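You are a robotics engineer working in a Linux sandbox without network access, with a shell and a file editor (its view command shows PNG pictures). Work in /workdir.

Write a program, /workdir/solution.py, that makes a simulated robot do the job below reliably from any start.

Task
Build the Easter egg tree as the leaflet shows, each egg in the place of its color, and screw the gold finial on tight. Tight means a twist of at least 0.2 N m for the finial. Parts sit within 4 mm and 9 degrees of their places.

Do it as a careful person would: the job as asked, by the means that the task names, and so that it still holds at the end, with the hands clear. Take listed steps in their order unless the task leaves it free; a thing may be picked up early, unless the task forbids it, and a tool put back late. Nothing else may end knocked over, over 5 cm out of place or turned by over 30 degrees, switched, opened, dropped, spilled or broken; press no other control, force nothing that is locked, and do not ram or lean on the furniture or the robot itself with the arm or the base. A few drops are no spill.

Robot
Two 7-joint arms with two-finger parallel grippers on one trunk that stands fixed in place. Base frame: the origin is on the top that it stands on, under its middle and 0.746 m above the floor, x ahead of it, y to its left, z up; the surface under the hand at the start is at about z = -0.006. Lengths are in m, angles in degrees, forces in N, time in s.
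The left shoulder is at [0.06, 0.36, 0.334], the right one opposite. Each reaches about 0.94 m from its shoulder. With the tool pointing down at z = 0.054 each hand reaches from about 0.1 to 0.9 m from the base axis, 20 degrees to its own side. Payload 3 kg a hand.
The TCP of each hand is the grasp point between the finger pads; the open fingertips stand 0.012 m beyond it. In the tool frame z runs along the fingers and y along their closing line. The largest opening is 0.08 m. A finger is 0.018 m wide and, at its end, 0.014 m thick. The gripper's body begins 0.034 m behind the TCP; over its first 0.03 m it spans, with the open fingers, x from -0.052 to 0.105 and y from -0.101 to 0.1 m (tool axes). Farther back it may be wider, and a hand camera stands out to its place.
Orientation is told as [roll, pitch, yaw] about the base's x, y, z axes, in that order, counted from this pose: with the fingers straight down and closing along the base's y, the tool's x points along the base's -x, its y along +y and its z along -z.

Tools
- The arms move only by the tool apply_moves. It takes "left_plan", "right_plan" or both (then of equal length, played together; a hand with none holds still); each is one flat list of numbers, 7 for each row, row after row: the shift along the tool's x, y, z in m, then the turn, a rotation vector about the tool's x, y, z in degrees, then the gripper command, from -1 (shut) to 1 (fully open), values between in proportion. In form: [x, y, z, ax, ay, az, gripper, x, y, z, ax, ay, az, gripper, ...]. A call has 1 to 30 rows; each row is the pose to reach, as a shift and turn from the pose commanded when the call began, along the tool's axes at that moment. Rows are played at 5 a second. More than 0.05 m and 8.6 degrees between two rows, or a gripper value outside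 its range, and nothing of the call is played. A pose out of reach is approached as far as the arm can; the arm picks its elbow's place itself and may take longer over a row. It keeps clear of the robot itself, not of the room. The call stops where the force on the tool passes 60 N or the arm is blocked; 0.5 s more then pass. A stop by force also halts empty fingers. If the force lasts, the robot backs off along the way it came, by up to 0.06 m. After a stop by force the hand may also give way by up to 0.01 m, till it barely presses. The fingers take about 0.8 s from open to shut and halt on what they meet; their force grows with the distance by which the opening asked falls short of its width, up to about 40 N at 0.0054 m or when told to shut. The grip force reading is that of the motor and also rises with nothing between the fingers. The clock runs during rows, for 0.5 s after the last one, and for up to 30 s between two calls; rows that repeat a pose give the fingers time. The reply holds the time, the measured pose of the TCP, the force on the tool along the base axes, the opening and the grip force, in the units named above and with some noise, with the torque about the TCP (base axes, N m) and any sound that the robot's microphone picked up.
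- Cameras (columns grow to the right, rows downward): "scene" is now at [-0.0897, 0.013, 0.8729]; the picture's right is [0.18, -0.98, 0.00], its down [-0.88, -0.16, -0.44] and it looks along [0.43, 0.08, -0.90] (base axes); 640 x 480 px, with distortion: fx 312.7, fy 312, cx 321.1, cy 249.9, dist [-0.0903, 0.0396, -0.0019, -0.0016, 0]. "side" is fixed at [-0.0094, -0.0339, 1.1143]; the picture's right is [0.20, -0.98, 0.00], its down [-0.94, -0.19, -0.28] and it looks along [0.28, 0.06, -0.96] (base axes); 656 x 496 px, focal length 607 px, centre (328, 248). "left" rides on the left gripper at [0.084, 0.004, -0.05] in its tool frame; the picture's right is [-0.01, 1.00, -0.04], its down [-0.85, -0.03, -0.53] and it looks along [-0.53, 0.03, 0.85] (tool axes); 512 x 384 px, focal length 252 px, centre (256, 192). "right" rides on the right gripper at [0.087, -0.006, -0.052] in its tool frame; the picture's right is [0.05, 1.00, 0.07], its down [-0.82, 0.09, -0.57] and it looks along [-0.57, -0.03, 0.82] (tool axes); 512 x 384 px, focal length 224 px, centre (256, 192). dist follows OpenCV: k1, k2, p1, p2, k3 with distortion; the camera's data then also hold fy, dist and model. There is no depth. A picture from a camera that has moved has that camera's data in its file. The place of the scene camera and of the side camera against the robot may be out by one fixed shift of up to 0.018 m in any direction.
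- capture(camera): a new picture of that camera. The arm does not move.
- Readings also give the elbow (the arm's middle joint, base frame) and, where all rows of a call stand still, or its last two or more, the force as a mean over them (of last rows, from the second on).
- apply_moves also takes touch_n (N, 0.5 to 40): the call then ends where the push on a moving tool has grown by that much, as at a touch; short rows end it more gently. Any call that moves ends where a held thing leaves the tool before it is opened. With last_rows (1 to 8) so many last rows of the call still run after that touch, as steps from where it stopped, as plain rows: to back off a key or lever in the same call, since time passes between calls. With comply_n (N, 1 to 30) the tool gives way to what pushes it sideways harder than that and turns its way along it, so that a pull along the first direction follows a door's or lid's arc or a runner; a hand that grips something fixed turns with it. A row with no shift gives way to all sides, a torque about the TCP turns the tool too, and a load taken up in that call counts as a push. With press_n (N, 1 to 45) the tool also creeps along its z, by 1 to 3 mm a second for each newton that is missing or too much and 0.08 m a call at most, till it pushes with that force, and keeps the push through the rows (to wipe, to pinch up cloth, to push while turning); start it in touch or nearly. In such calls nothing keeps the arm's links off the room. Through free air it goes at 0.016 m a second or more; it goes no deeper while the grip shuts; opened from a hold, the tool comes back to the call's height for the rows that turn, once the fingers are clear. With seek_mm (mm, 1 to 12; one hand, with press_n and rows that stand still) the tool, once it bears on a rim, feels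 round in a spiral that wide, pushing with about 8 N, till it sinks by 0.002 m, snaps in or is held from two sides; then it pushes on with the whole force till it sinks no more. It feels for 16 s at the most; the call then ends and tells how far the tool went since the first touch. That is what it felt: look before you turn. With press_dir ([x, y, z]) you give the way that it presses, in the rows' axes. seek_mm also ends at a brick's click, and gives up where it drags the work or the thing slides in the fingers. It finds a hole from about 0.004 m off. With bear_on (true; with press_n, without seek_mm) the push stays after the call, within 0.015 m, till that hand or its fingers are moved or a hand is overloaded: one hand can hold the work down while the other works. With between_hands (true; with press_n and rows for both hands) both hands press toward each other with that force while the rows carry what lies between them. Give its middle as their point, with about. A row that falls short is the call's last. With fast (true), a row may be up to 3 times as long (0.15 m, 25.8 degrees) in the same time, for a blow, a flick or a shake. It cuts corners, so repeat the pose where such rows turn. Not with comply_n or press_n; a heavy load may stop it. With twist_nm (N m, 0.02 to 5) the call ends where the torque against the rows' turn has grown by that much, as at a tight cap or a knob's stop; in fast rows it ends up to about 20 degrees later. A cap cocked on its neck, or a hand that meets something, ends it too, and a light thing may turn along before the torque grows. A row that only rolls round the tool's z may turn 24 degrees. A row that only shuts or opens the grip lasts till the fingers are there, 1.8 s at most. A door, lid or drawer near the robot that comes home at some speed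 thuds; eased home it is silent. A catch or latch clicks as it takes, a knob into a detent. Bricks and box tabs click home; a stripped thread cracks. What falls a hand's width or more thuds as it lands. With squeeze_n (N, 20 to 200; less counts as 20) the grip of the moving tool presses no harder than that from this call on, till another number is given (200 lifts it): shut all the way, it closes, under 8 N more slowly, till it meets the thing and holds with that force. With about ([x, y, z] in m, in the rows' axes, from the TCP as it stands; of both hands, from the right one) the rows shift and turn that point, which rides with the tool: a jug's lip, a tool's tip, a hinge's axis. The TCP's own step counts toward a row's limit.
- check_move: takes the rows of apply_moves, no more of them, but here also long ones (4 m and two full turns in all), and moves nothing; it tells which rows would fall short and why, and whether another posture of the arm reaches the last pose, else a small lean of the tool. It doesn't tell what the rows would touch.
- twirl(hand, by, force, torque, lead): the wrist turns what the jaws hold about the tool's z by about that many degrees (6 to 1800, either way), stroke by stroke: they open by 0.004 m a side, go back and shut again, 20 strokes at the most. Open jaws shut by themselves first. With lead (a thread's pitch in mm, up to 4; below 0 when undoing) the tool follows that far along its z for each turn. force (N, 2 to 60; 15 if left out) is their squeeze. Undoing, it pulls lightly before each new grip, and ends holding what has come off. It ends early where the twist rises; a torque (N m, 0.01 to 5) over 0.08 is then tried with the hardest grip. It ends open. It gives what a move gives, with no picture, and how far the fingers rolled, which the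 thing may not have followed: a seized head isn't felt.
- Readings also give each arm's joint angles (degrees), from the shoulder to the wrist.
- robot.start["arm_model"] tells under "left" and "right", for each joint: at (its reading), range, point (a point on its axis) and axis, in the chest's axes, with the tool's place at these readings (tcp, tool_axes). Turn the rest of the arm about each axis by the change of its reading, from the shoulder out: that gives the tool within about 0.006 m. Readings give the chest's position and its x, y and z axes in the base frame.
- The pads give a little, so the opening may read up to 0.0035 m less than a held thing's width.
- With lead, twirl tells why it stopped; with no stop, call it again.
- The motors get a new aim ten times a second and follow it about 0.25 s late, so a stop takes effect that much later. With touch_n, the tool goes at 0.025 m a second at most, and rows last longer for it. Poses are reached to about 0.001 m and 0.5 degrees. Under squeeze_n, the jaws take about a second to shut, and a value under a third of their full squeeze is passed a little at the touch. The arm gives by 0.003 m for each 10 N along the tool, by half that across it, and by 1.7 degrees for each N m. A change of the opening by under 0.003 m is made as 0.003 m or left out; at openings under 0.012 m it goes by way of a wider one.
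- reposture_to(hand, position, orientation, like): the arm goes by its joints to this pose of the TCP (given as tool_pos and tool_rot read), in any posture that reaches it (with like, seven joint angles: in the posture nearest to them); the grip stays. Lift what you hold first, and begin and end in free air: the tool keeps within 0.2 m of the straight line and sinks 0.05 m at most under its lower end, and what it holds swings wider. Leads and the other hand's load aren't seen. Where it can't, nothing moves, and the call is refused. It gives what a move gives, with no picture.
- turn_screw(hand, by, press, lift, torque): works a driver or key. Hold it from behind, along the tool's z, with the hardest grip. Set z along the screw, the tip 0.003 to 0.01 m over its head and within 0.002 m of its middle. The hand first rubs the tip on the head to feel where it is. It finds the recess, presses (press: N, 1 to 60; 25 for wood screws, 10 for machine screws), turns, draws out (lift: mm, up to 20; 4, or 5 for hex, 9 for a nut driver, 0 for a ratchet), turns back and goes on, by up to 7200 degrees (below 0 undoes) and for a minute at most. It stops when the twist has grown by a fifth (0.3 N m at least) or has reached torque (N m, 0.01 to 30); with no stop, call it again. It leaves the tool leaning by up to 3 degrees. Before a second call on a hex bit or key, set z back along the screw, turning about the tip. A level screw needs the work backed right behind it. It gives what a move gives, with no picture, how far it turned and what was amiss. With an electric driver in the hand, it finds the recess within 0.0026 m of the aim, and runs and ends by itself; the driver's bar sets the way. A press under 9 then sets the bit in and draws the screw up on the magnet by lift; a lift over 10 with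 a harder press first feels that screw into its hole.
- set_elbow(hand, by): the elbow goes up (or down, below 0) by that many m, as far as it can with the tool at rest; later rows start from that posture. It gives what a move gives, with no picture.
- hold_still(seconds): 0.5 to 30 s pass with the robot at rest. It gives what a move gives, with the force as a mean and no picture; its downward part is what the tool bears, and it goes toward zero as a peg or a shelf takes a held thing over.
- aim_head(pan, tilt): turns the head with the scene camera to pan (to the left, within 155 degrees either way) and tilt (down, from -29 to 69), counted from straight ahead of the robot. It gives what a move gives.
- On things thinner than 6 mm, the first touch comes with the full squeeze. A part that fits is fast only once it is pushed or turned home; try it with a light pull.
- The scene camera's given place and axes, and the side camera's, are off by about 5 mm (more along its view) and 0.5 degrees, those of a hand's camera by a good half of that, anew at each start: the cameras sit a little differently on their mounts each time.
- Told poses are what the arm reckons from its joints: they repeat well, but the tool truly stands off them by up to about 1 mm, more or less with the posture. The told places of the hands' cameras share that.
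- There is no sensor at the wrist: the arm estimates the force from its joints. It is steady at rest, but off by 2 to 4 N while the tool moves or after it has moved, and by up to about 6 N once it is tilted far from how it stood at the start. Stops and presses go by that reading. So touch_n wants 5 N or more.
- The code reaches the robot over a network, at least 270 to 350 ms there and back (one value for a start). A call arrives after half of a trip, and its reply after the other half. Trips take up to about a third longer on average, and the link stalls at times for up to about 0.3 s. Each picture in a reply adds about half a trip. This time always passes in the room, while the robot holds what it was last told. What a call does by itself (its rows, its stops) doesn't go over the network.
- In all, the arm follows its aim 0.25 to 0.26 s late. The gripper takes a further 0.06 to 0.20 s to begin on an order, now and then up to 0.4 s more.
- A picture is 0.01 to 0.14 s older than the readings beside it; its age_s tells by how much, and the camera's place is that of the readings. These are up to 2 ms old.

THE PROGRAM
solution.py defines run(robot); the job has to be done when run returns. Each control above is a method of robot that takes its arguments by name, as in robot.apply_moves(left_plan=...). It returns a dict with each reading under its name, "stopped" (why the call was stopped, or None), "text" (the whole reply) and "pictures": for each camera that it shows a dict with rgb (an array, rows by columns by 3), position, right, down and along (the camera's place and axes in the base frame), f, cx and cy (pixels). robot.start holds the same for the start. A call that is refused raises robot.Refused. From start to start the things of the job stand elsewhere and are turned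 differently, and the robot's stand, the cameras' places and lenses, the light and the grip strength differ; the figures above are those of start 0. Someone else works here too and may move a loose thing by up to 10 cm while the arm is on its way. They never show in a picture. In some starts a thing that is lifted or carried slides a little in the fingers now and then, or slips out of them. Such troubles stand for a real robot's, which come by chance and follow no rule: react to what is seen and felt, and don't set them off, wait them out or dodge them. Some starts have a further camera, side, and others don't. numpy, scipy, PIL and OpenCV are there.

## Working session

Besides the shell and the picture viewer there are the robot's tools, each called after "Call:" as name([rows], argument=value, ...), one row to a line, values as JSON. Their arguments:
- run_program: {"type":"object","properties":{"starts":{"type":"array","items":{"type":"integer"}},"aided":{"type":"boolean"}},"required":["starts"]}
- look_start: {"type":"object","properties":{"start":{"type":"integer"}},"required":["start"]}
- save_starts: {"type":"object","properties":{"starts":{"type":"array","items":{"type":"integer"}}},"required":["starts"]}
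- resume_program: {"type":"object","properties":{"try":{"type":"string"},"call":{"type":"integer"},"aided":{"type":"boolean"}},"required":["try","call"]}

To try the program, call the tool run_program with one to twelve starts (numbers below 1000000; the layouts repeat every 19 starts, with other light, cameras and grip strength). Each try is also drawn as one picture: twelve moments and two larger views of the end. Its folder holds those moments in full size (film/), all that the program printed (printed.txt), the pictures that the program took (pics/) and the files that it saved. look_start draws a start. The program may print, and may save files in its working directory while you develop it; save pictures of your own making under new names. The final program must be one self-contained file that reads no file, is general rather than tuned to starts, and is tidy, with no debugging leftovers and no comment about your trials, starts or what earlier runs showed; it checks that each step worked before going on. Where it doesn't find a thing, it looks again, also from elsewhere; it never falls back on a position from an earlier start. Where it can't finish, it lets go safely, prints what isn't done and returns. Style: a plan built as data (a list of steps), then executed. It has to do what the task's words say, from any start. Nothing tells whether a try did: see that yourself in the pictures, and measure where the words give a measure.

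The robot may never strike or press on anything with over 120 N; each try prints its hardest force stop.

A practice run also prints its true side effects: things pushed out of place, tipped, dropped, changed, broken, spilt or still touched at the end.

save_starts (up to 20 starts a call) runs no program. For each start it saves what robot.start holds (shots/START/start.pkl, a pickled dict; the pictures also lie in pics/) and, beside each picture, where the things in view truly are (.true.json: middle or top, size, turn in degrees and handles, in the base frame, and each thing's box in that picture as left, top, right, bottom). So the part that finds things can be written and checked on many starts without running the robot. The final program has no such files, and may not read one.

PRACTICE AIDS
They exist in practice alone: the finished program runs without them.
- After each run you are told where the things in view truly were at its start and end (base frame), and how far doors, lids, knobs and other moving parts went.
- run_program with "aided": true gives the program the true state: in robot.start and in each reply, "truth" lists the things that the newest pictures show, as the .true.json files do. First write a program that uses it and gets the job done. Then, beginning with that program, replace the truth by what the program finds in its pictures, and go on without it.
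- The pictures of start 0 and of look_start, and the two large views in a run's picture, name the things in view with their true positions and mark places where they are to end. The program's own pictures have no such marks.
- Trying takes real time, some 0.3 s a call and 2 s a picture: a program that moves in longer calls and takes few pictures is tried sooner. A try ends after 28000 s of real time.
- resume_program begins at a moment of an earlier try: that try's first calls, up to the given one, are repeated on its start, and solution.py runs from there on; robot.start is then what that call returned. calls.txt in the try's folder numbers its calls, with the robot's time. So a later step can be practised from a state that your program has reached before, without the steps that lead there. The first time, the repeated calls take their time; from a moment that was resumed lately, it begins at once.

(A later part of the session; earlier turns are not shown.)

```bash
cd /workdir && cat src/p5_bench.py src/p6_eyes.py
```

```text
# ---------------------------------------------------------------- the bench

WHITE, WOOD, GOLD = np.zeros(2), 0.13 * level(36)[:2], 0.3 * level(46)[:2]


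@dataclass(eq=False)
class Thing:
    name: str
    shape: Shape
    colour: np.ndarray = None
    pose: Pose = None
    state: str = "lost"  # or "loose", "held", "built", "gone"

    @property
    def kind(self):
        return self.shape.kind

    @property
    def upright(self):
        return self.pose.z[2] > 0.95

    def balls(self):
        return placed(self.pose, self.shape.balls)


class Bench:
    """What is known of the work place. The furniture is kept clear of by its distance from the mat."""

    SHEET = np.array([0.42, 0.30])
    TABLE = np.array([(-0.44, -0.61), (0.395, 0.62)])

    def __init__(self, kit, mat):
        self.sheet = mat @ Pose(turn(EY, -60) @ turn(EZ, -90), (0.183, 0, -0.004))
        self.things = []
        self.surveyed = False
        self.lay_out(kit, mat)

    def lay_out(self, kit, mat):
        self.kit, self.mat, self.half_mat = kit, mat, np.array(Kit.MAT) * kit.mm * (0.5, 0.5, 1)
        self.stand = Thing("stand", kit.stand, pose=mat @ Pose(p=35 * kit.mm * EX), state="built")

    def ground(self):
        half = self.half_mat
        plates = [Box((-0.13, side * 0.26, -0.03), (0.14, side * 0.46, 0)) for side in (-1, 1)]
        return Obstacles([Box((-1, -1, -1), (1, 2, -half[2]), self.mat), Box(-half, half * (1, 1, 0), self.mat), *plates])

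    def furniture(self):
        mm, (_, right), (far, _) = self.kit.mm, *self.TABLE
        boxes = [Box(low, high, self.mat) for low, high in (
            ((far, -1, -1), (1, 2, 2)), ((-1, -1, -1), (1, right, 2)),
            ((far - 0.225, -1, 0.645), (1, 2, 2)), ((far - 0.095, -1, 0.545), (1, 2, 2)))]
        doubt = 0 if self.surveyed else 0.02
        wide, high = self.SHEET * (0.5, 1) + (2 * doubt, 0)
        boxes.append(Box((-wide, -0.004, -0.12), (wide, high, doubt), self.sheet))
        rim = [(-wide, 0, -0.003), (-wide, high, -0.003), (wide, high, -0.003), (wide, 0, -0.003)]
        balls = [placed(self.sheet, chain(a, b, 0.005, 0.01)) for a, b in zip(rim, rim[1:])]
        holders = [chain((-85, y, 6), (145, y, 6), 6, 7) for y in (205, 287)]
        holders += [(-115, y, 5, 6) for y in (-105, -35, 35, 105)]
        holders += [(x, y, 6, 4.5) for x in (23, 102) for y in (-182, -246, -310, -374)]
        return Obstacles(boxes, balls + [placed(self.mat, np.vstack(holders) * mm)])

    def having(self, *states):
        return [thing for thing in [self.stand, *self.things] if thing.state in states]

    def balls(self, without=()):
        return np.vstack([NO_BALLS] + [thing.balls() for thing in self.having("loose", "built") if thing not in without])

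    def obstacles(self, without=(), ground=True):
        found = self.furniture() + Obstacles(balls=[self.balls(without)]) + (self.ground() if ground else Obstacles())
        if not self.surveyed:
            found += Obstacles(balls=[self.stand.balls() + (0, 0, 0, 0.02)])
        if not self.surveyed or self.having("lost"):
            found += Obstacles([Box((-1, -1, -1), (1, 1, 0.05), self.mat)])
        return found

    def floor(self, points):
        """The height of the mat or the table under each point."""
        half = self.half_mat
        return self.mat.p[2] - half[2] * (np.abs(self.mat.local(points)[..., :2]) > half[:2]).any(-1)

    def move_tree(self, stand_pose):
        change = stand_pose @ self.stand.pose.inv
        for thing in self.having("built"):
            thing.pose = change @ thing.pose


# ---------------------------------------------------------------- telling what the pictures show

class Finder:
    """Finds and measures things in pictures, and keeps the bench's record up to date."""

    SURE = 0.38  # the support from which a thing counts as seen

    def __init__(self, bench, robot_balls):
        self.bench, self.robot_balls = bench, robot_balls

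    def hiders(self, without=()):
        return np.vstack([self.robot_balls, self.bench.balls(without)])

    def views_of(self, point, pictures, without=(), count=4):
        """The nearest of the pictures that have a point in plain view."""
        hiders, point = self.hiders(without), point[None]
        clear = [picture for picture in pictures
                 if picture.sees(picture.project(point))[0] and not hidden_by(hiders, picture.pose.p, point)[0]]
        return sorted(clear, key=lambda picture: length(picture.pose.p - point[0]))[:count]

    def fit(self, thing, pictures, spread, guess=None, pivot=None):
        return fit(thing.shape, guess or thing.pose, pictures, spread, thing.colour, self.hiders([thing]), pivot)

    def measure_mat(self, pictures):
        """Gives the kit its size, and the mat and the stand their places; tells whether that worked."""
        bench = self.bench
        colour = np.median(tint(blend(pictures, lattice(bench.mat, (-0.12, -0.35), (0.12, 0.35), 0.01))[0]), axis=(0, 1))
        best, kit = Fit(bench.mat), bench.kit
        for scale in (0.96, 0.92, 1.0, 1.04, 0.88):
            found = best
            for spread in leeway((12, 12, 6), (0, 0, 1), 0.02), leeway(3, (0, 0, 0.4), 0.006):
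                found = fit(Kit(scale).mat, found.pose, pictures, spread, colour)
                scale *= found.stretch
            if found.support > best.support:
                best, kit = found, Kit(scale)
        bench.lay_out(kit, best.pose)
        stand = self.fit(bench.stand, pictures, leeway((4, 4, 2), 0))
        bench.mat.p[2], bench.stand.pose = stand.pose.p[2], stand.pose
        return min(best.support, stand.support) > self.SURE

    def read_leaflet(self, pictures):
        """From the view from above: for each branch, its heading and the colours at its two ends. None if unread."""
        sheet, cell, drawn_at, shrink = self.bench.sheet, 0.8 * MM, np.array([0.103, 0.047]), 0.284 * MM
        low = drawn_at - (0.13, 0.06)
        colours, _ = blend(self.views_of(sheet((*drawn_at, 0)), pictures, count=5), lattice(sheet, low, 2 * drawn_at - low, cell))
        colours = cv2.GaussianBlur(colours, (0, 0), 1.5)
        tints, cells = tint(colours / np.percentile(colours, 80)), np.indices(colours.shape[:2]).transpose(1, 2, 0)
        vivid = np.minimum(length(tints), 0.15)

        def shown(image, offsets):
            return np.array([resample(image, (cells + offset[:2] * shrink / cell)[..., ::-1], cv2.INTER_LINEAR,
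                                      cv2.BORDER_CONSTANT) for offset in offsets])

        between = np.vstack([circle(4, phase) for phase in (0.35, 0.5, 0.65)])
        disc = shown(colours.mean(-1), between * 88).mean(0) - shown(colours.mean(-1), between * 68).mean(0)
        middle = np.unravel_index(np.argmax(disc), disc.shape)
        if disc[middle] < 0.3 * np.percentile(colours, 80):
            return None
        self.bench.sheet = sheet.shifted(sheet.x * (low[0] + middle[0] * cell - drawn_at[0]))
        layouts = [[first + 90 * (k % 2) for k in range(len(Kit.PEG_RADII))] for first in (0, 90)]
        dots = [[end * radius * level(yaw) for radius, yaw in zip(Kit.PEG_RADII, yaws) for end in (1, -1)] for yaws in layouts]
        clearness = [shown(vivid, offsets)[:, middle[0], middle[1]] for offsets in dots]
        best = int(np.argmax(np.mean(clearness, axis=1)))
        if clearness[best].min() < 0.05:
            return None
        return list(zip(layouts[best], shown(tints, dots[best])[:, middle[0], middle[1]].reshape(-1, 2, 2)))

    def round_spots(self, pictures, height):
        """(centre, pictures of it, tint) for each round outline that no known thing accounts for."""
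        bench, radius = self.bench, self.bench.kit.bead.radius
        centres = lattice(bench.mat, *bench.TABLE, 2.5 * MM)
        centres[..., 2] = bench.floor(centres) + height * bench.kit.mm
        score = roundness(pictures, centres, radius)
        peaks = (score == cv2.dilate(score, np.ones((13, 13)))) & (score > 0.15)
        found = centres[peaks][np.argsort(-score[peaks])]
        found = found[(Obstacles(balls=[bench.balls()]).gap(found) > 0.4 * radius) & (box_gap(bench.furniture().boxes, found) > -0.015)]
        views = [self.views_of(centre, pictures) for centre in found[:60]]
        return [(centre, seen, ball_colour(seen, centre, radius)) for centre, seen in zip(found, views) if seen]

    def recognise(self, shape, centre, views, colour, without=()):
        """The way of standing or lying in which a round shape fits best at a spot."""
        hiders = self.hiders(without)

        def lying(yaw, lean):
            guess = Pose(turn(EZ, yaw) @ turn(EY, lean), centre) @ Pose(p=-shape.waist * EZ)
            return fit(shape, guess, views, leeway((3, 3, 2), (10, 10, 20)), colour, hiders)

        standing = fit(shape, Pose(p=centre - shape.waist * EZ), views, leeway((3, 3, 2.5), 0), colour, hiders)
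        best = max((lying(yaw, 95) for yaw in range(0, 180 if shape.kind == "bead" else 360, 45)), key=Fit.evidence)
        best = max([best] + [lying(heading(best.pose.z) + flip, 60) for flip in (0, 180)], key=Fit.evidence)
        if abs(best.pose.z[2]) > 0.8 and standing.evidence() > 0.6 * best.evidence():
            return standing
        return max(standing, best, key=Fit.evidence)

    def find_branches(self, spots, pictures):
        """A branch shows as white round ends and a white round middle."""
        ends = [centre for centre, _, colour in spots if length(colour) < 0.06]
        for thing in [thing for thing in self.bench.having("lost") if thing.kind == "branch"]:
            radius, fits = thing.shape.peg[0], []
            for a, b in itertools.combinations(ends, 2):
                middles = [middle for middle, span in (((a + b) / 2, 2), (a, 1), (b, 1)) if abs(length(b - a) - span * radius) < 8 * MM]
                for middle in middles:
                    guess, views = Pose(turn(EZ, heading(b - a)), middle), self.views_of(middle, pictures, count=5)
                    bar = guess(np.linspace(-radius * EX, radius * EX, 16))
                    if views and np.mean(length(tint(blend(views, bar)[0])) < 0.05) > 0.7:
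                        fits += [self.fit(thing, views, leeway((3, 3, 5), (6, 3, 2)), guess @ Pose(turn(EX, roll)), guess)
                                 for roll in (0, 180)]
            found = max(fits, key=Fit.evidence, default=None)
            if found and found.support > self.SURE + 0.1:
                thing.pose, thing.state = found.pose, "loose"

    def find_round_things(self, spots):
        things = [thing for thing in self.bench.things if thing.kind != "branch"]
        lost = [thing for thing in things if thing.state == "lost"]
        taken, wanted = Obstacles(balls=[self.bench.balls()]), list(lost)
        merits, fits, furniture = np.zeros((len(lost), len(spots))), {}, self.bench.furniture().boxes
        for k, (centre, views, colour) in enumerate(spots):
            alike = [thing for thing in things if hue_gap(thing.colour, colour) < 28 and length(colour) > 0.3 * length(thing.colour)]
            if not set(alike) & set(wanted) or taken.gap(centre[None])[0] < 6 * MM:
                continue
            fits[k] = {shape: self.recognise(shape, centre, views, colour) for shape in {thing.shape for thing in alike}}
            shape, best = max(fits[k].items(), key=lambda pair: pair[1].evidence())
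            in_furniture = (box_gap(furniture, best.pose(shape.balls[:, :3])) - shape.balls[:, 3]).min() < -6 * MM
            if best.support > self.SURE and best.evidence() > 12 and not in_furniture:
                taken += Obstacles(balls=[placed(best.pose, shape.balls)])
                match = next((thing for thing in wanted if thing in alike and thing.shape is shape), None)
                wanted = [thing for thing in wanted if thing is not match]
                evidence = np.array([fits[k][thing.shape].evidence() if thing in alike else 0 for thing in lost])
                merits[:, k] = evidence * (evidence > 0.6 * best.evidence()) * evidence / best.evidence()
        for row, k in zip(*linear_sum_assignment(-merits)):
            if merits[row, k] > 0:
                thing, found = lost[row], fits[k][lost[row].shape]
                thing.pose = found.pose
                if found.evidence() > 25 and np.sum(found.by_view > self.SURE) > 1:
                    thing.state, thing.colour = "loose", spots[k][2]

    def find_lost(self, pictures, heights=(16,)):
        """Looks for all lost things in these pictures, their middles so many mm above the floor."""
        for height in heights:
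            if self.bench.having("lost"):
                spots = self.round_spots(pictures, height)
                self.find_branches(spots, pictures)
                self.find_round_things(spots)
        return not self.bench.having("lost")

    def look_again(self, thing, picture):
        """Measures a loose thing anew; it is lost if the picture does not show it. Tells whether it is still there."""
        degrees = 1 if thing.kind == "branch" else 0 if thing.upright else (0.7, 0.7, 3)
        found = self.fit(thing, [picture], leeway((3, 3, 0.8), degrees))
        if found.support > self.SURE:
            thing.pose = found.pose
        else:
            thing.state = "lost"
        return thing.state == "loose"

    def check_neighbours(self, thing, picture):
        """Notices when things near this one are no longer where they were."""
        for other in self.bench.having("loose"):
            if other is not thing and length(other.pose.p - picture.pose.p) < 0.25 and self.views_of(other.pose.p, [picture], [other]):
                found = self.fit(other, [picture], leeway(2, 1))
                if found.count > 40 and found.support < 0.25:
                    other.state = "lost"

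    def in_hand(self, thing, picture, tool):
        """Measures how a thing sits in the fingers, and blanks it out of the picture. Tells whether it was made out."""
        pivot = Pose(tool.R, tool.p if thing.kind == "branch" else thing.pose(thing.shape.waist * EZ))
        found = fit(thing.shape, thing.pose, [picture], leeway((1, 0.3, 0.7), (0.4, 0.7, 0.4)), thing.colour, pivot=pivot)
        spread = leeway((2.5, 0.4, 2.5), (1, 4, 0.5) if thing.kind == "branch" else (2, 7, 2))
        guesses = [thing.pose.turned_about(pivot.p, turn(tool.y, np.degrees(spread[4]) * pitch)).shifted(tool.R @ (x, 0, z) * MM)
                   for pitch in (-6, -3, 0, 3, 6) for x, z in ((0, 0), (6, 0), (-6, 0), (0, 6))]
        slid = max((fit(thing.shape, guess, [picture], spread, thing.colour, pivot=pivot) for guess in guesses), key=Fit.evidence)
        if slid.support > found.support + 0.06:
            found = slid
        if found.support > self.SURE:
            thing.pose = found.pose
        for _, piece in thing.shape.pieces:
            points = thing.pose(piece)
            picture.cover(points[picture.pose.local(points)[:, 2] > 0.01])
        return found.support > self.SURE

# ---------------------------------------------------------------- looking

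def cheapest(options, judge):
    """The best (cost, result) among (cost, details...) options; judge gives a further (cost, result) or None."""
    best = None
    for cost, *details in sorted(options, key=lambda option: option[0]):
        if best and cost + 0.6 >= best[0]:
            break
        verdict = judge(*details)
        if verdict and (best is None or cost + verdict[0] < best[0]):
            best = cost + verdict[0], verdict[1]
    return best


class Eyes:
    """Brings the cameras to where they see what is needed."""

    SIGHT = unit((0, -0.17, 1))
    SHEET_VIEWS = (  # the point on the sheet, distance, yaw, slope, roll
        ((-0.06, 0.17), 0.24, -35, 42, 0), ((0, 0.16), 0.34, 0, 50, -65), ((0.1, 0.08), 0.19, 10, 50, 0),
        ((0.04, 0.19), 0.2, 35, 35, 0), ((0, 0.16), 0.3, 0, 50, 65))
    SWEEP = ((-0.24, 0.1), (-0.16, 0.27), (-0.12, 0.42), (0.12, 0.42), (0.16, 0.27), (0.08, 0.12))  # on one side of the mat
    OUTSKIRTS = ((-0.35, 0.15), (-0.28, 0.54), (0, 0.54), (0.3, 0.5), (0.32, 0.28))

    def __init__(self, robot, arms):
        self.robot, self.arms = robot, arms
        self.bench = self.finder = None
        self.whites = {}

    def capture(self, arm):
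        data = self.robot.capture(camera=arm.side)["pictures"][arm.side]
        tool = told_camera(data) @ arm.told_mount.inv
        picture = Picture(data, tool @ arm.mount, arm.side)
        picture.white = self.whites.get(arm.side, picture.white)
        arm.tool = tool
        for box in Hand.fingers(arm.width) + arm.hand.body[:1]:
            picture.cover(tool(box.corners))
        return picture

    def aiming(self, arm, point, distance, yaw, slope, roll=0.0):
        """The tool's pose from which its camera has a point well in view."""
        sight = arm.mount.R @ self.SIGHT
        R = tool_axes(yaw, slope - np.degrees(np.arcsin(sight[2]))) @ turn(sight, roll)
        return Pose(R, point - R @ (arm.mount.p + distance * sight))

    def view_from(self, point, options):
        """Goes to the best of these (cost, arm, pose) vantages and gives a list of the picture from there; empty if there is none."""
        obstacles = self.bench.obstacles()

        def judge(arm, pose):
            if arm.hand_gaps(*stacked([pose]), obstacles, arm.width, arm.load).min() < 0.015:
                return None
            eye = pose(arm.mount.p)
            line = np.linspace(eye, point + 0.04 * unit(eye - point), 12)
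            hidden = (obstacles + arm.robot_obstacles()).gap(line).min() < 0.008
            found = arm.posture_for([pose], obstacles)
            return found and (found[0] + 3 * hidden, (arm, pose, found[1]))

        for _ in range(3):
            best = cheapest(options, judge)
            if best is None:
                break
            arm, pose, q = best[1]
            try:
                arm.travel(q)
                return [self.capture(arm)]
            except Trouble as trouble:
                print("Looking from elsewhere:", trouble)
                options = [option for option in options if option[1] is not arm or option[2].angle_to(pose) > 25]
        return []

    def look_at(self, point, distance, slope=65, yaw=None, arms=None):
        """A picture of a point, about so far off and so steeply down, and along yaw if that is given."""
        options = []
        for arm in arms or self.arms:
            aside = 0.8 * max(0.0, -arm.sign * point[1] / 0.2) + 0.3 * arm.parked
            for turned, steeper, farther in itertools.product(range(-180, 180, 20), (0, -15, 15, 30), (0, 0.06, 0.14)):
                cost = aside + abs(steeper) / 25 + farther * 12 + (abs(turned) / 400 if yaw is None else abs(turned) / 20)
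                options.append((cost, arm, self.aiming(arm, point, distance + farther, (yaw or 0) + turned, slope + steeper)))
        return self.view_from(point, options)

    def find_mat(self):
        kit = Kit(0.96)
        for pan, tilt in (None, None), (0, 62), (15, 55), (-15, 55):
            if pan is not None:
                self.robot.aim_head(pan=pan, tilt=tilt)
            data = self.robot.capture(camera="scene")["pictures"]["scene"]
            mat, contrast = locate_mat(Picture(data, told_camera(data), "scene"), np.array(Kit.MAT[:2]) * kit.mm)
            if contrast > 0.05:
                self.bench = Bench(kit, mat)
                self.finder = Finder(self.bench, np.vstack([TRUNK] + [arm.linkage.column for arm in self.arms]) - (0, 0, 0, 0.01))
                for arm in self.arms:
                    arm.surroundings = self.bench.obstacles
                return
        raise Trouble("the mat is not in sight")

    def sheet_pictures(self, arm):
        sheet, pictures = self.bench.sheet, []
        for at, distance, yaw, slope, roll in self.SHEET_VIEWS:
            point = sheet((*at, 0))
            options = [(4 * (1 - share) + steeper / 20 + farther * 15, arm,
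                        self.aiming(arm, point, distance + farther, heading(-sheet.z) + share * yaw, slope + steeper, share * roll))
                       for share in (1, 0.8, 0.6) for steeper in (0, 8, 16) for farther in (0, 0.04, 0.08)]
            pictures += self.view_from(point, options)
        return pictures

    def sweep(self, arm, spots, distance=0.3):
        return [picture for x, y in spots for picture in self.look_at(self.bench.mat((x, arm.sign * y, 0)), distance, 70, arms=[arm])]

    def round_tree(self, arm, height, distance, slope, yaws):
        point, ahead = self.bench.stand.pose(height * EZ), heading(self.bench.mat.x)
        return [picture for yaw in yaws for picture in self.look_at(point, distance, slope, ahead - arm.sign * yaw, [arm])]

    def survey(self):
        """Looks over the bench, learns how the hand cameras sit, and measures the kit. Gives the pictures."""
        self.find_mat()
        bench, pictures = self.bench, []
        for distance in 0.3, 0.24:
            for arm in self.arms[::-1]:
                pictures += self.sweep(arm, self.SWEEP, distance) + self.sheet_pictures(arm)
                pictures += self.round_tree(arm, 0.16, 0.16, 45, (20, 70))
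            corrections, doubts, bench.sheet = calibrate(pictures, bench.sheet, bench.SHEET)
            if max(doubts.values()) < 0.3 * MM:
                break
        else:
            raise Trouble("the hand cameras do not see enough of the leaflet")
        paper = lattice(bench.sheet, (-0.17, 0.02), (0.17, 0.28), 6 * MM)
        for arm in self.arms:
            own = [picture for picture in pictures if picture.name == arm.side]
            arm.mount, self.whites[arm.side] = arm.mount.nudged(corrections[arm.side]), paper_white(own, paper)
            for picture in own:
                picture.pose, picture.white = picture.pose.nudged(corrections[arm.side]), self.whites[arm.side]
        if not self.finder.measure_mat(pictures):
            pictures += [picture for arm in self.arms for picture in self.sweep(arm, self.SWEEP, 0.22)]
            if not self.finder.measure_mat(pictures):
                raise Trouble("the stand is not found on the mat")
        return pictures

    def read_leaflet(self, pictures):
        for yaw in 0, 30, -30, None:
            layout = self.finder.read_leaflet(pictures)
            if layout:
                self.bench.surveyed = True
                return layout
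            if yaw is not None:
                pictures = self.look_at(self.bench.sheet((0.1, 0.05, 0)), 0.2, 55, heading(-self.bench.sheet.z) + yaw)
        raise Trouble("the leaflet cannot be read")

    def further_looks(self):
        """Lists of new pictures: of where lost things were last seen or glimpsed, and of ever more of the bench."""
        sweeps = [lambda arm: self.sweep(arm, self.SWEEP, 0.25), lambda arm: self.sweep(arm, self.OUTSKIRTS),
                  lambda arm: self.round_tree(arm, 0.02, 0.28, 40, (0, 50, 100))]
        sweeps, visited = list(itertools.product(sweeps, sorted(self.arms, key=lambda arm: arm.parked))), []
        while True:
            hints = [np.r_[thing.pose.p[:2], self.bench.mat.p[2]] for thing in self.bench.having("lost") if thing.pose]
            hints = [hint for hint in hints if all(length(hint - other) > 0.02 for other in visited)]
            if hints and len(visited) < 8:
                visited.append(hints[0])
                for yaws in (-40, 40), (-120, 120):
                    yield [picture for yaw in yaws for picture in self.look_at(hints[0], 0.26, 70, yaw)]
            elif sweeps:
                sweep, arm = sweeps.pop(0)
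                yield sweep(arm)
            else:
                return

    def search(self):
        """Looks on till all lost things are found. What stays unseen is given up."""
        pictures = []
        if self.bench.having("lost"):
            for more in self.further_looks():
                pictures += more
                if pictures and self.finder.find_lost(pictures, (16, 28, 42)):
                    return
        for thing in self.bench.having("lost"):
            print(f"A {thing.name} is nowhere to be seen.")
            thing.state = "gone"
```

```bash
cd /workdir && cat dev/spy.py dev/debug.py dev/st.py dev/lg.sh dev/sum.sh; ls runs/033_start6 | head -50; cat runs/033_start6/printed.txt | cut -c1-220 | head -40
```

```text
import pickle,time
LOGF=open('log.txt','w',buffering=1)
def log(*a): LOGF.write(' '.join(map(str,a))+'\n')
class Spy:
    def __init__(s,r): s.r=r; s.start=r.start; s.Refused=r.Refused; s.truth=r.start.get('truth') or []; s.n=0; s.shots=[]; s.last=r.start; s.tag=''; s.wall=0
    def __getattr__(s,name):
        def f(**k):
            t0=time.time()
            try: r=getattr(s.r,name)(**k)
            except s.Refused as e: log('REFUSED',name,e,{a:(np.round(b,3).tolist() if not isinstance(b,str) else b) for a,b in k.items()}); raise
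            s.wall+=time.time()-t0; s.n+=1
            if r.get('truth'): s.truth=r['truth']
            side=k.get('hand') or ('left' if 'left_plan' in k else 'right')
            if name=='reposture_to' and r['stopped']: log('WANTED',np.round(k['like']))
            if name=='capture':
                c=k['camera']; s.shots.append(dict(tag=s.tag,n=s.n,cam=c,data=r['pictures'][c],width=s.last.get(c+'_grip_width'),truth=r.get('truth'))); log(s.n,'capture',c,'#%d'%(len(s.shots)-1))
            elif 't' in r:
                s.last=r
                log(s.n,r['t'],name[:5],side[0],r[side+'_tool_pos'],r[side+'_tool_rot'],'F',r[side+'_contact_force'],r[side+'_wrist_torque'][2],'w',r[side+'_grip_width'],np.round(r[side+'_joint angles']).astype(int).tolist() if name[0]=='r' else '',['touch' if 'changed by as much' in l else l[:150] for l in r['text'].split('\n') if not l.startswith(('left_','right_','chest','head','t:','left joints','right joints','stops so'))] or '')
            else: log(s.n,name,r['text'][:200])
            return r
        return f

# ---- development wrapper
import builtins,traceback
_run=run; _print=builtins.print; SPY=[None]; BUILD=[None]
def print(*a): _print(*a); log('PRINT',*a)
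def _f(v,k=1000,n=1): return np.round(np.asarray(v)*k,n).tolist()
def true_of(t):
    if t.pose is None or not SPY[0].truth: return ''
    c=t.pose((0,0,(t.shape.top-t.shape.foot)/2)); U=[u for u in SPY[0].truth if t.kind in u['name'] and (t.kind in('bead','stand') or u['name'].split()[0]==t.name.split()[0])]
    if not U: return ''
    u=min(U,key=lambda u:length(c-u['centre'])); return 'ERR %s tilt %.0f/%s'%(_f(c-u['centre']),angle_between(t.pose.z,EZ),u['tilt'])+(' yaw %.1f/%s'%(heading(t.pose.x),u['yaw']) if t.kind=='branch' else '')
def hook(cls,name,after,before=None):
    old=getattr(cls,name)
    def new(s,*a,**k):
        t0=time.time(); b=before and before(s,*a,**k); r=old(s,*a,**k); after(s,a,k,r,time.time()-t0,b); return r
    setattr(cls,name,new)
def state(B):
    tag=SPY[0].n
    keep=[(o,o.robot) for o in [B,B.eyes,*B.arms]]
    for o,_ in keep: o.robot=None
    import types
    class P(pickle.Pickler):
        def persistent_id(s,o):
            if isinstance(o,(type,types.FunctionType)) and getattr(o,'__module__',None)==Builder.__module__: return o.__qualname__
    try: P(open('state_%d.pkl'%tag,'wb')).dump(B)
    except Exception as e: log('no state',e)
    for o,r in keep: o.robot=r
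def load_state(path):
    class U(pickle.Unpickler):
        def persistent_load(s,n): return eval(n,globals())
    return U(open(path,'rb')).load()
def _step(s,step):
    BUILD[0]=s; SPY[0].tag=step.text; log('==== STEP',step.text,'call',SPY[0].n); state(s)
hook(Builder,'attempt',lambda s,a,k,r,t,b:log('==== done' if r else '==== FAILED',a[0].text,'%.0fs'%t,true_of(a[0].thing) if a[0].thing else ''),_step)
hook(Builder,'prepare',lambda s,a,k,r,t,b:[log('scale',s.bench.kit.scale,'stand',_f(s.bench.stand.pose.p),heading(s.bench.mat.x),'%.0fs'%t)]+[log('  ',x.name,x.state,x.pose and _f(x.pose.p),true_of(x)) for x in s.bench.things])
hook(Finder,'fit',lambda s,a,k,r,t,b:(len(a)<4 or r.support>0.3) and len(a[1]) and log('    fit',a[0].name,'sup %.2f n %d'%(r.support,r.count),'d',_f(r.pose.p-b.p),'%.1f'%r.pose.angle_to(b)),lambda s,*a,**k:a[3] if len(a)>3 else a[0].pose)
hook(Finder,'in_hand',lambda s,a,k,r,t,b:log('    in hand',r,'sup %.2f/%.2f'%(LAST[-21].support,max(f.support for f in LAST[-20:])),'d',_f((a[0].pose.p-b.p)@a[2].R),_f(rotvec(a[0].pose.R@b.R.T)@a[2].R,57.3),true_of(a[0]),'%.1fs'%t),lambda s,*a:a[0].pose)
hook(Finder,'find_lost',lambda s,a,k,r,t,b:log('  find_lost',r,'%.1fs'%t,[(x.name,x.state,x.pose and _f(x.pose.p),true_of(x)) for x in b][:3]),lambda s,*a:s.bench.having('lost'))
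hook(Planner,'to_take',lambda s,a,k,r,t,b:log('  to_take',a[0].name,'ghost' if len(a)>2 else '',r and (round(float(r[0]),2),r[1].arm.side,_f(r[1].path[-1].p),'tilt %.0f'%np.degrees(np.arcsin(r[1].path[-1].x[2]))),'%.1fs'%t))
hook(Handler,'approach',lambda s,a,k,r,t,b:log('  seat',_f(r[1].p),'goal',_f(a[0].pose.p)))
hook(Builder,'sits',lambda s,a,k,r,t,b:log('  sits',a[0].thing.name,r))
LAST=[None]; _fit=fit
def fit(*a,**k):
    LAST.append(_fit(*a,**k)); del LAST[:-30]; return LAST[-1]
def patch_state(B):
    for a in B.arms: a.trail=getattr(a,'trail',[]); a.hand=Hand(a.told_mount,a.side); a.linkage.owners=np.concatenate([np.full(len(balls), link) for link, balls in a.linkage.bulk])
Builder.TRIES=3
RESUME=None
def run(robot):
    robot=SPY[0]=Spy(robot); t0=time.time()
    try:
        if RESUME:
            B=load_state(RESUME); robot.n=int(RESUME.split('_')[-1][:-4])
            for o in [B,B.eyes,*B.arms]: o.robot=robot
            patch_state(B)
            B.plan,full=[s for s in B.plan],B.plan
            for step in full:
                if not step.done and not B.attempt(step) and step.action not in (Builder.clear_ground,Builder.set_egg): break
            B.finish()
        else: _run(robot)
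        B=BUILD[0]
        if B and robot.truth:
            robot.capture(camera='scene')
            for s in B.plan:
                if s.thing: log('FINAL',s.text,s.thing.state,true_of(s.thing))
    except Exception: log(traceback.format_exc()); raise
    finally:
        pickle.dump(dict(start=robot.start,shots=robot.shots),open('shots.pkl','wb')); import resource; print('wall %.0f robot %.0f calls %d rss %d'%(time.time()-t0,robot.wall,robot.n,resource.getrusage(0).ru_maxrss/1000))
"""load a saved Builder state offline"""
import pickle,time,glob,sys,os
for f in sorted(glob.glob('/workdir/src/p*.py')): exec(compile(open(f).read(),f,'exec'))
np.set_printoptions(suppress=True,linewidth=200,precision=3)
def load_state(path):
    class U(pickle.Unpickler):
        def persistent_load(s,n): return eval(n,globals())
    return U(open('/workdir/runs/'+path,'rb')).load()
def shots(run): return pickle.load(open('/workdir/runs/%s/shots.pkl'%run,'rb'))['shots']
class Rb: pass
def shot(B,s):
    rb=Rb(); B.eyes.robot=rb; rb.capture=lambda camera:{'pictures':{camera:s['data']}}
    a=B.arms[SIDES.index(s['cam'])]; a.width=s['width']; p=B.eyes.capture(a); p.truth=s['truth']; p.tool=a.tool; return p
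#!/bin/sh
# usage: lg.sh run from_call to_call  (all lines between)
awk -v a=$2 -v b=$3 '/^[0-9]+ /{n=$1} n>=a && n<=b' runs/$1*/log.txt | sed 's/, /,/g' | cut -c1-${4:-200}
#!/bin/sh
for d in runs/$1*; do echo $d; awk '/^[0-9]+ /{n=$1} /PRINT|==== (done|FAIL)|REFUSED|heard|Error/{print n": "$0}' $d/log.txt | sed 's/, /,/g; s/==== //' | cut -c1-${2:-170}; done
calls.txt
film
film.png
log.txt
pics
printed.txt
shots.pkl
solution.py
state_124.pkl
state_145.pkl
state_170.pkl
state_195.pkl
state_218.pkl
state_241.pkl
state_266.pkl
state_289.pkl
state_431.pkl
state_452.pkl
state_478.pkl
state_504.pkl
state_528.pkl
state_582.pkl
state_63.pkl
state_635.pkl
state_663.pkl
state_668.pkl
state_95.pkl
The shortest branch is hard to make out in the hand.
The finial takes 0.43 N m after 6.3 turns.
To set the pink egg on the short branch: the right arm did not arrive: it fell short.
To set the yellow egg on the shortest branch: the yellow egg cannot be put down as it sits in the hand.
To set the yellow egg on the shortest branch: the right arm would not go: it found no way there; nothing moved.
To set the yellow egg on the shortest branch: the right arm would not go: it found no way there; nothing moved.
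To set the green egg on the shortest branch: the right arm would not go: it found no way there; nothing moved.
To set the green egg on the shortest branch: the right arm would not go: it found no way there; nothing moved.
To set the green egg on the shortest branch: the right arm would not go: it found no way there; nothing moved.
To look the tree over: the right arm would not go: it found no way there; nothing moved.
To look the tree over: the right arm would not go: it found no way there; nothing moved.
To look the tree over: the right arm would not go: it found no way there; nothing moved.
To come clear: the right arm would not go: it found no way there; nothing moved.
Not done: set the yellow egg on the shortest branch; set the green egg on the shortest branch; look the tree over
wall 1679 robot 1480 calls 679 rss 329
```

```bash
cd /workdir && cat src/p3_shapes.py; cat dev/fake.py
```

```text
# ---------------------------------------------------------------- the kit's shapes

def circle(count, phase=0.0):
    angles = (np.arange(count) + phase) * 2 * np.pi / count
    return np.stack([np.cos(angles), np.sin(angles), np.zeros(count)], 1)


def lathe(profile, at=(0, 0, 0), count=48):
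    """Points on a round body, from (radius, height) pairs."""
    return np.vstack([circle(count) * radius + height * EZ for radius, height in profile]) + at


def rounded(profile, count=30):
    profile = np.array(profile, float)
    run = np.r_[0, np.cumsum(length(np.diff(profile, axis=0)))]
    return CubicSpline(run, profile)(np.linspace(0, run[-1], count))


OUTLINE, PALE, DARK = 0, 1, -1


def ring_mark(radius, height, normal, sense, beyond, count):
    """A circular edge on a surface with this (outward, upward) normal: rows of point, direction, normal and what lies beyond."""
    around = circle(count)
    return np.c_[around * radius + height * EZ, sense * np.cross(EZ, around), unit(around * normal[0] + normal[1] * EZ),
                 np.full(count, beyond)]


def square_mark(half, height, facing):
    """The rim of a square hole."""
    return np.array([[*((out + along * share) * half + height * EZ), *(-facing * along), *(facing * EZ), DARK]
                     for out, along in zip(circle(4), circle(4, 1)) for share in np.linspace(-0.6, 0.6, 4)])


def ball_ring(radius, height, size, count, at=(0, 0, 0)):
    return np.c_[circle(count) * radius + height * EZ + at, np.full(count, size)]


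class Shape:
    """A rigid form: convex pieces in layers from back to front, edges on its surface, and balls that fill it."""

    def __init__(self, kind, layers, marks, balls, unit_length, peg=(0, 0, 0)):
        self.kind = kind
        self.pieces = [(rank, piece * unit_length) for rank, layer in enumerate(layers) for piece in layer]
        self.marks = np.vstack([np.zeros((0, 10)), *marks]) * np.repeat([unit_length, 1], [3, 7])
        self.balls = np.vstack([NO_BALLS, *balls]) * unit_length
        self.skin = np.vstack([piece for _, piece in self.pieces])
        self.reach, self.radius, self.top = self.skin.max(0)
        self.foot = -self.skin[:, 2].min()
        self.waist = self.skin[self.skin[:, 1] > 0.99 * self.radius, 2].mean()
        self.peg = np.array(peg) * unit_length

    def depth_below(self, R):
        """How far the shape reaches under its origin when it is turned like this."""
        return -(self.skin @ R[2]).min()

    def edges(self, picture, pose, spacing=2.5):
        """The edges in view: points on the shape, their pixels, outward normals there, and their sorts."""
        seen = picture.pose.inv @ pose
        hulls = [(rank, Hull(piece, seen, picture)) for rank, piece in self.pieces]
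        hulls = [(rank, hull) for rank, hull in hulls if len(hull.corners) > 2]
        groups = [(rank, hull, *hull.spread(spacing), OUTLINE) for rank, hull in hulls]
        points, along, normals, sorts = np.split(self.marks, [3, 6, 9], axis=1)
        facing = (unit(seen.inv.p - points) * normals).sum(1) > 0.3
        step = unit(picture.project(pose(points + 1e-4 * along)) - picture.project(pose(points)))
        groups.append((0.5, None, points[facing], step[facing, ::-1] * [-1, 1], sorts[facing, 0]))
        found = []
        for rank, own, points, normals, sorts in groups:
            uv = picture.project(pose(points))
            keep = picture.sees(uv)
            for other_rank, other in hulls:
                if other is not own and other_rank >= rank:
                    keep &= other.outside(uv) > 1.0
            found.append(np.c_[points, uv, normals, np.full(len(uv), sorts)][keep])
        found = np.vstack(found)
        return found[:, :3], found[:, 3:5], found[:, 5:7], found[:, 7]


class Hull:
    """The outline of a convex piece in a picture."""

    def __init__(self, piece, seen, picture):
        local = seen(piece)
        ahead = local[:, 2] > 0.015
        uv = picture.centre + picture.f * local[ahead, :2] / local[ahead, 2:]
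        order = cv2.convexHull(uv.astype(np.float32), returnPoints=False).ravel() if len(uv) > 2 else []
        self.points, self.depths, self.corners = piece[ahead][order], local[ahead, 2][order], uv[order]
        self.sides = np.roll(self.corners, -1, 0) - self.corners
        self.normals = unit(self.sides[:, ::-1] * [1, -1])

    def outside(self, uv):
        return (uv @ self.normals.T - (self.corners * self.normals).sum(1)).max(1)

    def spread(self, spacing):
        lengths = length(self.sides)
        run = np.cumsum(lengths)
        at = np.arange(spacing / 2, run[-1], max(spacing, run[-1] / 600))
        side = np.searchsorted(run, at)
        after = (side + 1) % len(run)
        rest = (run[side] - at) / lengths[side]
        weights = np.stack([rest / self.depths[side], (1 - rest) / self.depths[after]])[..., None]
        return (weights[0] * self.points[side] + weights[1] * self.points[after]) / weights.sum(0), self.normals[side]


class Kit:
    """The parts' forms, drawn in mm, at the size that the kit is found to have."""

    MAT = (331.5, 822.4, 8)
    PEG_RADII = (126.7, 103.9, 76.55, 56.25)
    COLLAR, PITCH, POST, STUD, BAR, PEG = 48, 38, 198, 208, 10, 10
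    EGG = ((10.3, -16), (13.9, -10), (15.6, -4), (15.9, 2), (15.2, 9), (12.4, 17), (8.7, 23), (3.5, 27.4), (0, 28.6))
    BEAD = ((9.3, -14), (13.5, -8), (15.3, 0), (13.5, 8), (9.3, 14))
    FINIAL = ((15, 8.3), (14, 15), (10.6, 21), (6.5, 25), (0, 28.5))

    def __init__(self, scale):
        self.scale, self.mm = scale, scale * MM
        corner = np.array(self.MAT[:2]) / 2
        sheet = [(x, y, 0) for x in np.linspace(-1, 1, 15) * corner[0] for y in np.linspace(-1, 1, 35) * corner[1]]
        self.mat = Shape("mat", [[np.array(sheet)]], [], [], self.mm)
        self.stand = self.draw_stand()
        self.branches = [self.draw_branch(radius) for radius in self.PEG_RADII]
        egg = rounded(self.EGG)
        stripes = [ring_mark(np.interp(z, *egg.T[::-1]), z, (1, z / 35), sense, PALE, 30)
                   for z, sense in ((-1, -1), (1.8, 1), (7, -1), (9.8, 1))]
        self.egg = Shape("egg", [[lathe(egg)]], stripes + [ring_mark(3.3, -16, (0, -1), 1, DARK, 12)],
                         [[(0, 0, -1, 15.6), (0, 0, 6, 15.3), (0, 0, 16, 12.3)]], self.mm)
        self.bead = Shape("bead", [[lathe(rounded(self.BEAD))]],
                          [ring_mark(6.55, 14 * up, (0, up), -up, DARK, 24) for up in (-1, 1)], [[(0, 0, 0, 15.5)]], self.mm)
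        self.finial = Shape("finial", [[lathe([(12.1, -18), (15, -14), *rounded(self.FINIAL, 18)])]],
                            [ring_mark(4.9, -18, (0, -1), 1, DARK, 14)], [[(0, 0, -5, 15.5), (0, 0, 4, 15), (0, 0, 12, 14.8)]], self.mm)

    def draw_stand(self):
        section = np.array([out * 4.95 + np.cross(EZ, out) * aside for out in circle(4) for aside in (-4, 4)])
        post = [section + height * EZ for height in np.linspace(self.COLLAR, self.POST - 4, 12)]
        layers = [[lathe([(78.1, 0), (78.1, 15.5), (70.9, 23.4)], count=96)], [lathe([(16.8, 34), (16.8, self.COLLAR)])],
                  [np.vstack(post + [0.78 * section + self.POST * EZ])],
                  [lathe([(3.85, self.POST), (3.85, self.STUD - 1.2), (2.85, self.STUD)])]]
        balls = [ball_ring(radius, height, 12, int(radius * 0.55)) for radius, height in ((67, 11), (53, 15), (38, 18), (23, 21))]
        balls += [chain((0, 0, 20), (0, 0, 33), 18), chain((0, 0, 50), (0, 0, 202), 6.6)]
        return Shape("stand", layers, [], balls, self.mm)

    def draw_branch(self, radius):
        top, ends = self.BAR / 2, [(-radius, 0, 0), (radius, 0, 0)]
        bar = np.array(list(itertools.product(np.linspace(-radius, radius, 25), (-9.1, 9.1), (-top, top))))
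        discs = [lathe([(size, -top), (size, top)], at) for size, at in zip((14.1, 14.1, 16.1), [*ends, (0, 0, 0)])]
        pegs = [lathe([(3, top), (3, top + self.PEG - 1.5), (2.1, top + self.PEG)], at, 24) for at in ends]
        balls = [chain((-radius, aside, 0), (radius, aside, 0), 6, 7) for aside in (-3.7, 3.7)]
        balls += [ball_ring(size, 0, 6, 9, at) for size, at in zip((8.6, 8.6, 10), [*ends, (0, 0, 0)])]
        balls += [chain(at + 7 * EZ, at + 12 * EZ, 3.4) for at in ends]
        holes = [square_mark(5.4, up * top, up) for up in (-1, 1)]
        return Shape("branch", [[bar, *discs], pegs], holes, balls, self.mm, peg=(radius, 0, top))
"""Kinematic dry run of the whole plan with an all-knowing finder."""
from dev.st import *
import json,builtins
START=pickle.load(open('/workdir/runs/021_start0/shots.pkl','rb'))['start']
class Refused(Exception): pass
class Fake:
    Refused=Refused
    def __init__(s,start):
        s.start=start; s.L={k:Linkage(start,k) for k in SIDES}; s.q={k:np.radians(start[k+'_joint angles']) for k in SIDES}; s.w={k:0.08 for k in SIDES}; s.n=0; s.expect=0.03; s.short=0
    def reply(s):
        s.n+=1; r=dict(stopped=None,text='')
        for k in SIDES:
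            T=s.L[k].tool(s.q[k]); r.update({k+'_tool_pos':T.p,k+'_tool_rot':Rotation.from_matrix(T.R@DOWN).as_euler('xyz',degrees=True),k+'_joint angles':np.degrees(s.q[k]),k+'_grip_width':s.w[k],k+'_contact_force':[0,0,0],k+'_wrist_torque':[0,0,0]})
        return r
    def reposture_to(s,hand,position,orientation,like): s.q[hand]=np.radians(like); return s.reply()
    def apply_moves(s,**k):
        side='left' if 'left_plan' in k else 'right'; L=s.L[side]; T=L.tool(s.q[side])
        for row in np.reshape(k[side+'_plan'],(-1,7)):
            q,ok=L.follow(s.q[side][None],T.nudged(np.r_[row[:3],np.radians(row[3:6])]))
            if not ok[0] or L.slack(q)[0]<0: s.short+=1
            s.q[side]=q[0]; s.w[side]=(row[6]+1)*0.04 or s.expect
        return s.reply()
class Pic:
    def __init__(s,p): s.pose=p
class Oracle(Finder):
    def fit(s,thing,pictures,spread,guess=None,pivot=None): return Fit(thing.pose,0.8,None,100)
    def in_hand(s,*a): return True
    def check_neighbours(s,*a): pass
    def recognise(s,*a,**k): return Fit(s.goal.pose,0.8,None,100)
def layout(B,rng,kit,plan):
    bench=B.bench; mm=kit.mm; things=bench.things
    slots=list(rng.permutation([-0.06,0.005,0.07,0.135])-0.008)
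    robot=Obstacles(balls=[TRUNK]+[a.linkage.column for a in B.arms])
    for t in things:
        if t.kind=='branch': t.pose=bench.mat@Pose(turn(EZ,90+rng.uniform(-7,7)),(slots.pop(),0.246*kit.scale,17*mm)); t.state='loose'
    for t in things:
        if t.kind!='branch': scatter(B,rng,t,(-0.115,rng.uniform(-0.105,0.105)) if t.kind=='bead' else (-0.1,-0.2) if t.kind=='finial' else (rng.choice([0.023,0.102]),rng.uniform(-0.374,-0.182)),0.13 if rng.random()<0.75 else 0.45,1 if t.kind=='finial' else 0.2 if t.kind=='egg' else 0.03,True)
def scatter(B,rng,t,at,far,tip,local=False):
    bench=B.bench; robot=Obstacles(balls=[TRUNK]+[a.linkage.column for a in B.arms])
    if not local: at=bench.mat.local(at)[:2]
    for _ in range(500):
        xy=at+level(rng.uniform(0,360))[:2]*far*rng.random()**0.7
        if not(-0.27<xy[0]<0.22 and abs(xy[1])<0.46): continue
        p=bench.mat((*xy,0)); p[2]=bench.floor(p)
        R=turn(EZ,rng.uniform(0,360))@turn(EY,(100 if t.kind=='egg' else 90)*(rng.random()<tip)); pose=resting(t.shape,p,R).pose; b=placed(pose,t.shape.balls)
        if ((bench.furniture()+robot+Obstacles(balls=[bench.balls([t])])).gap(b[:,:3])-b[:,3]).min()>0.003 and (bench.ground().gap(b[:,:3])-b[:,3]).min()>-0.003: t.pose,t.state=pose,'loose'; return
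def dry(seed,verbose=False):
    rng=np.random.default_rng(seed); robot=Fake(START); B=Builder(robot); kit=Kit(rng.uniform(0.94,1.0))
    mat=Pose(turn(EZ,rng.uniform(*MATS[3])),[rng.uniform(*MATS[k]) for k in range(3)])
    bench=B.bench=B.eyes.bench=Bench(kit,mat); bench.surveyed=True; B.finder=B.eyes.finder=Oracle(bench,NO_BALLS)
    bench.sheet=bench.sheet.shifted(mat.R@(rng.uniform(-0.01,0.01),rng.uniform(-0.03,0.03),0))
    for a in B.arms: a.surroundings=bench.obstacles; robot.q[a.side]=a.rest; a.parked=True
    for a in B.arms: a.read(robot.reply()); a.aim=a.tool
    B.eyes.capture=lambda arm:Pic(arm.tool@arm.mount)
    col=lambda h:0.2*level(h)[:2]
    B.plan=make_plan(kit,[(0,[col(-150),col(-20)]),(90,[col(140),col(50)]),(0,[col(-20),col(-150)]),(90,[col(50),col(140)])])
    bench.things=list(dict.fromkeys(t for s in B.plan for t in s.parts)); layout(B,rng,kit,B.plan)
    B.planner=Planner(bench,B.arms); H=B.handler=Handler(B.eyes,B.planner); notes=[]; stats=dict(aside=0,worst=[])
    Screwing.tighten=lambda s:True
    old_take=B.planner.to_take
    def to_take(*a,**k):
        t=time.time(); r=old_take(*a,**k)
        if verbose: builtins.print('   to_take',a[0].name,len(a),r and round(r[0],1),'%.1f'%(time.time()-t))
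        if r and 'arms' in k and (a[0].name=='longest branch' or not stats.get('held')): robot.expect=r[1].width; stats['held']=round(float(r[0]),1)
        if r: r[1].cost=r[0]
        return r
    B.planner.to_take=to_take
    def take(thing,way,*a,old=H.take,**k): robot.expect=way.width; stats['worst']+=[(thing.kind[0],round(float(way.cost),1))]*int(way.cost>6); return old(thing,way,*a,**k)
    def put_down(goal,old=H.put_down):
        B.finder.goal=goal; stats['aside']+=1
        if verbose: builtins.print('  aside',H.thing.name,goal.pose.p,goal.rigid)
        return old(goal)
    H.take,H.put_down=take,put_down
    def grope(s):
        t=time.time(); r=GROPE(s); stats.setdefault('grope',[]).append((r and len(r),round(time.time()-t))); return r
    Route.by_groping=grope
    globals_=Builder.attempt.__globals__; globals_['print']=lambda *a:notes.append(' '.join(map(str,a))); B.TRIES=2
    t0=time.time(); moved=rng.integers(1,18)
    for k,step in enumerate(B.plan):
        if verbose: builtins.print(step.text,'%.0f'%(time.time()-t0))
        if k==moved:
            t=rng.choice([t for t in bench.having('loose') if t.kind!='branch']); scatter(B,rng,t,t.pose.p,0.1,0.7 if t.kind!='bead' else 0.2)
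        if not B.attempt(step):
            notes.append(str([(t.name,np.round(bench.stand.pose.local(t.pose.p),3).tolist(),round(heading(t.pose.z)),t.upright) for t in step.parts if t.state!='built']))
            if step.action not in (Builder.clear_ground,Builder.set_egg): break
    B.finish()
    builtins.print(seed,'%.0fs'%(time.time()-t0),'calls',robot.n,'short',robot.short,stats,list(dict.fromkeys(n[:170] for n in notes if 'is built' not in n and 'Not done' not in n)),flush=True)
    return B
GROPE=Route.by_groping
MATS=[(0.32,0.40),(-0.02,0.11),(-0.008,0.012),(-8,8)]
if __name__=='__main__':
    if len(sys.argv)==2: dry(int(sys.argv[1]),True)
    else:
        for s in range(int(sys.argv[1]),int(sys.argv[2])): dry(s)
```

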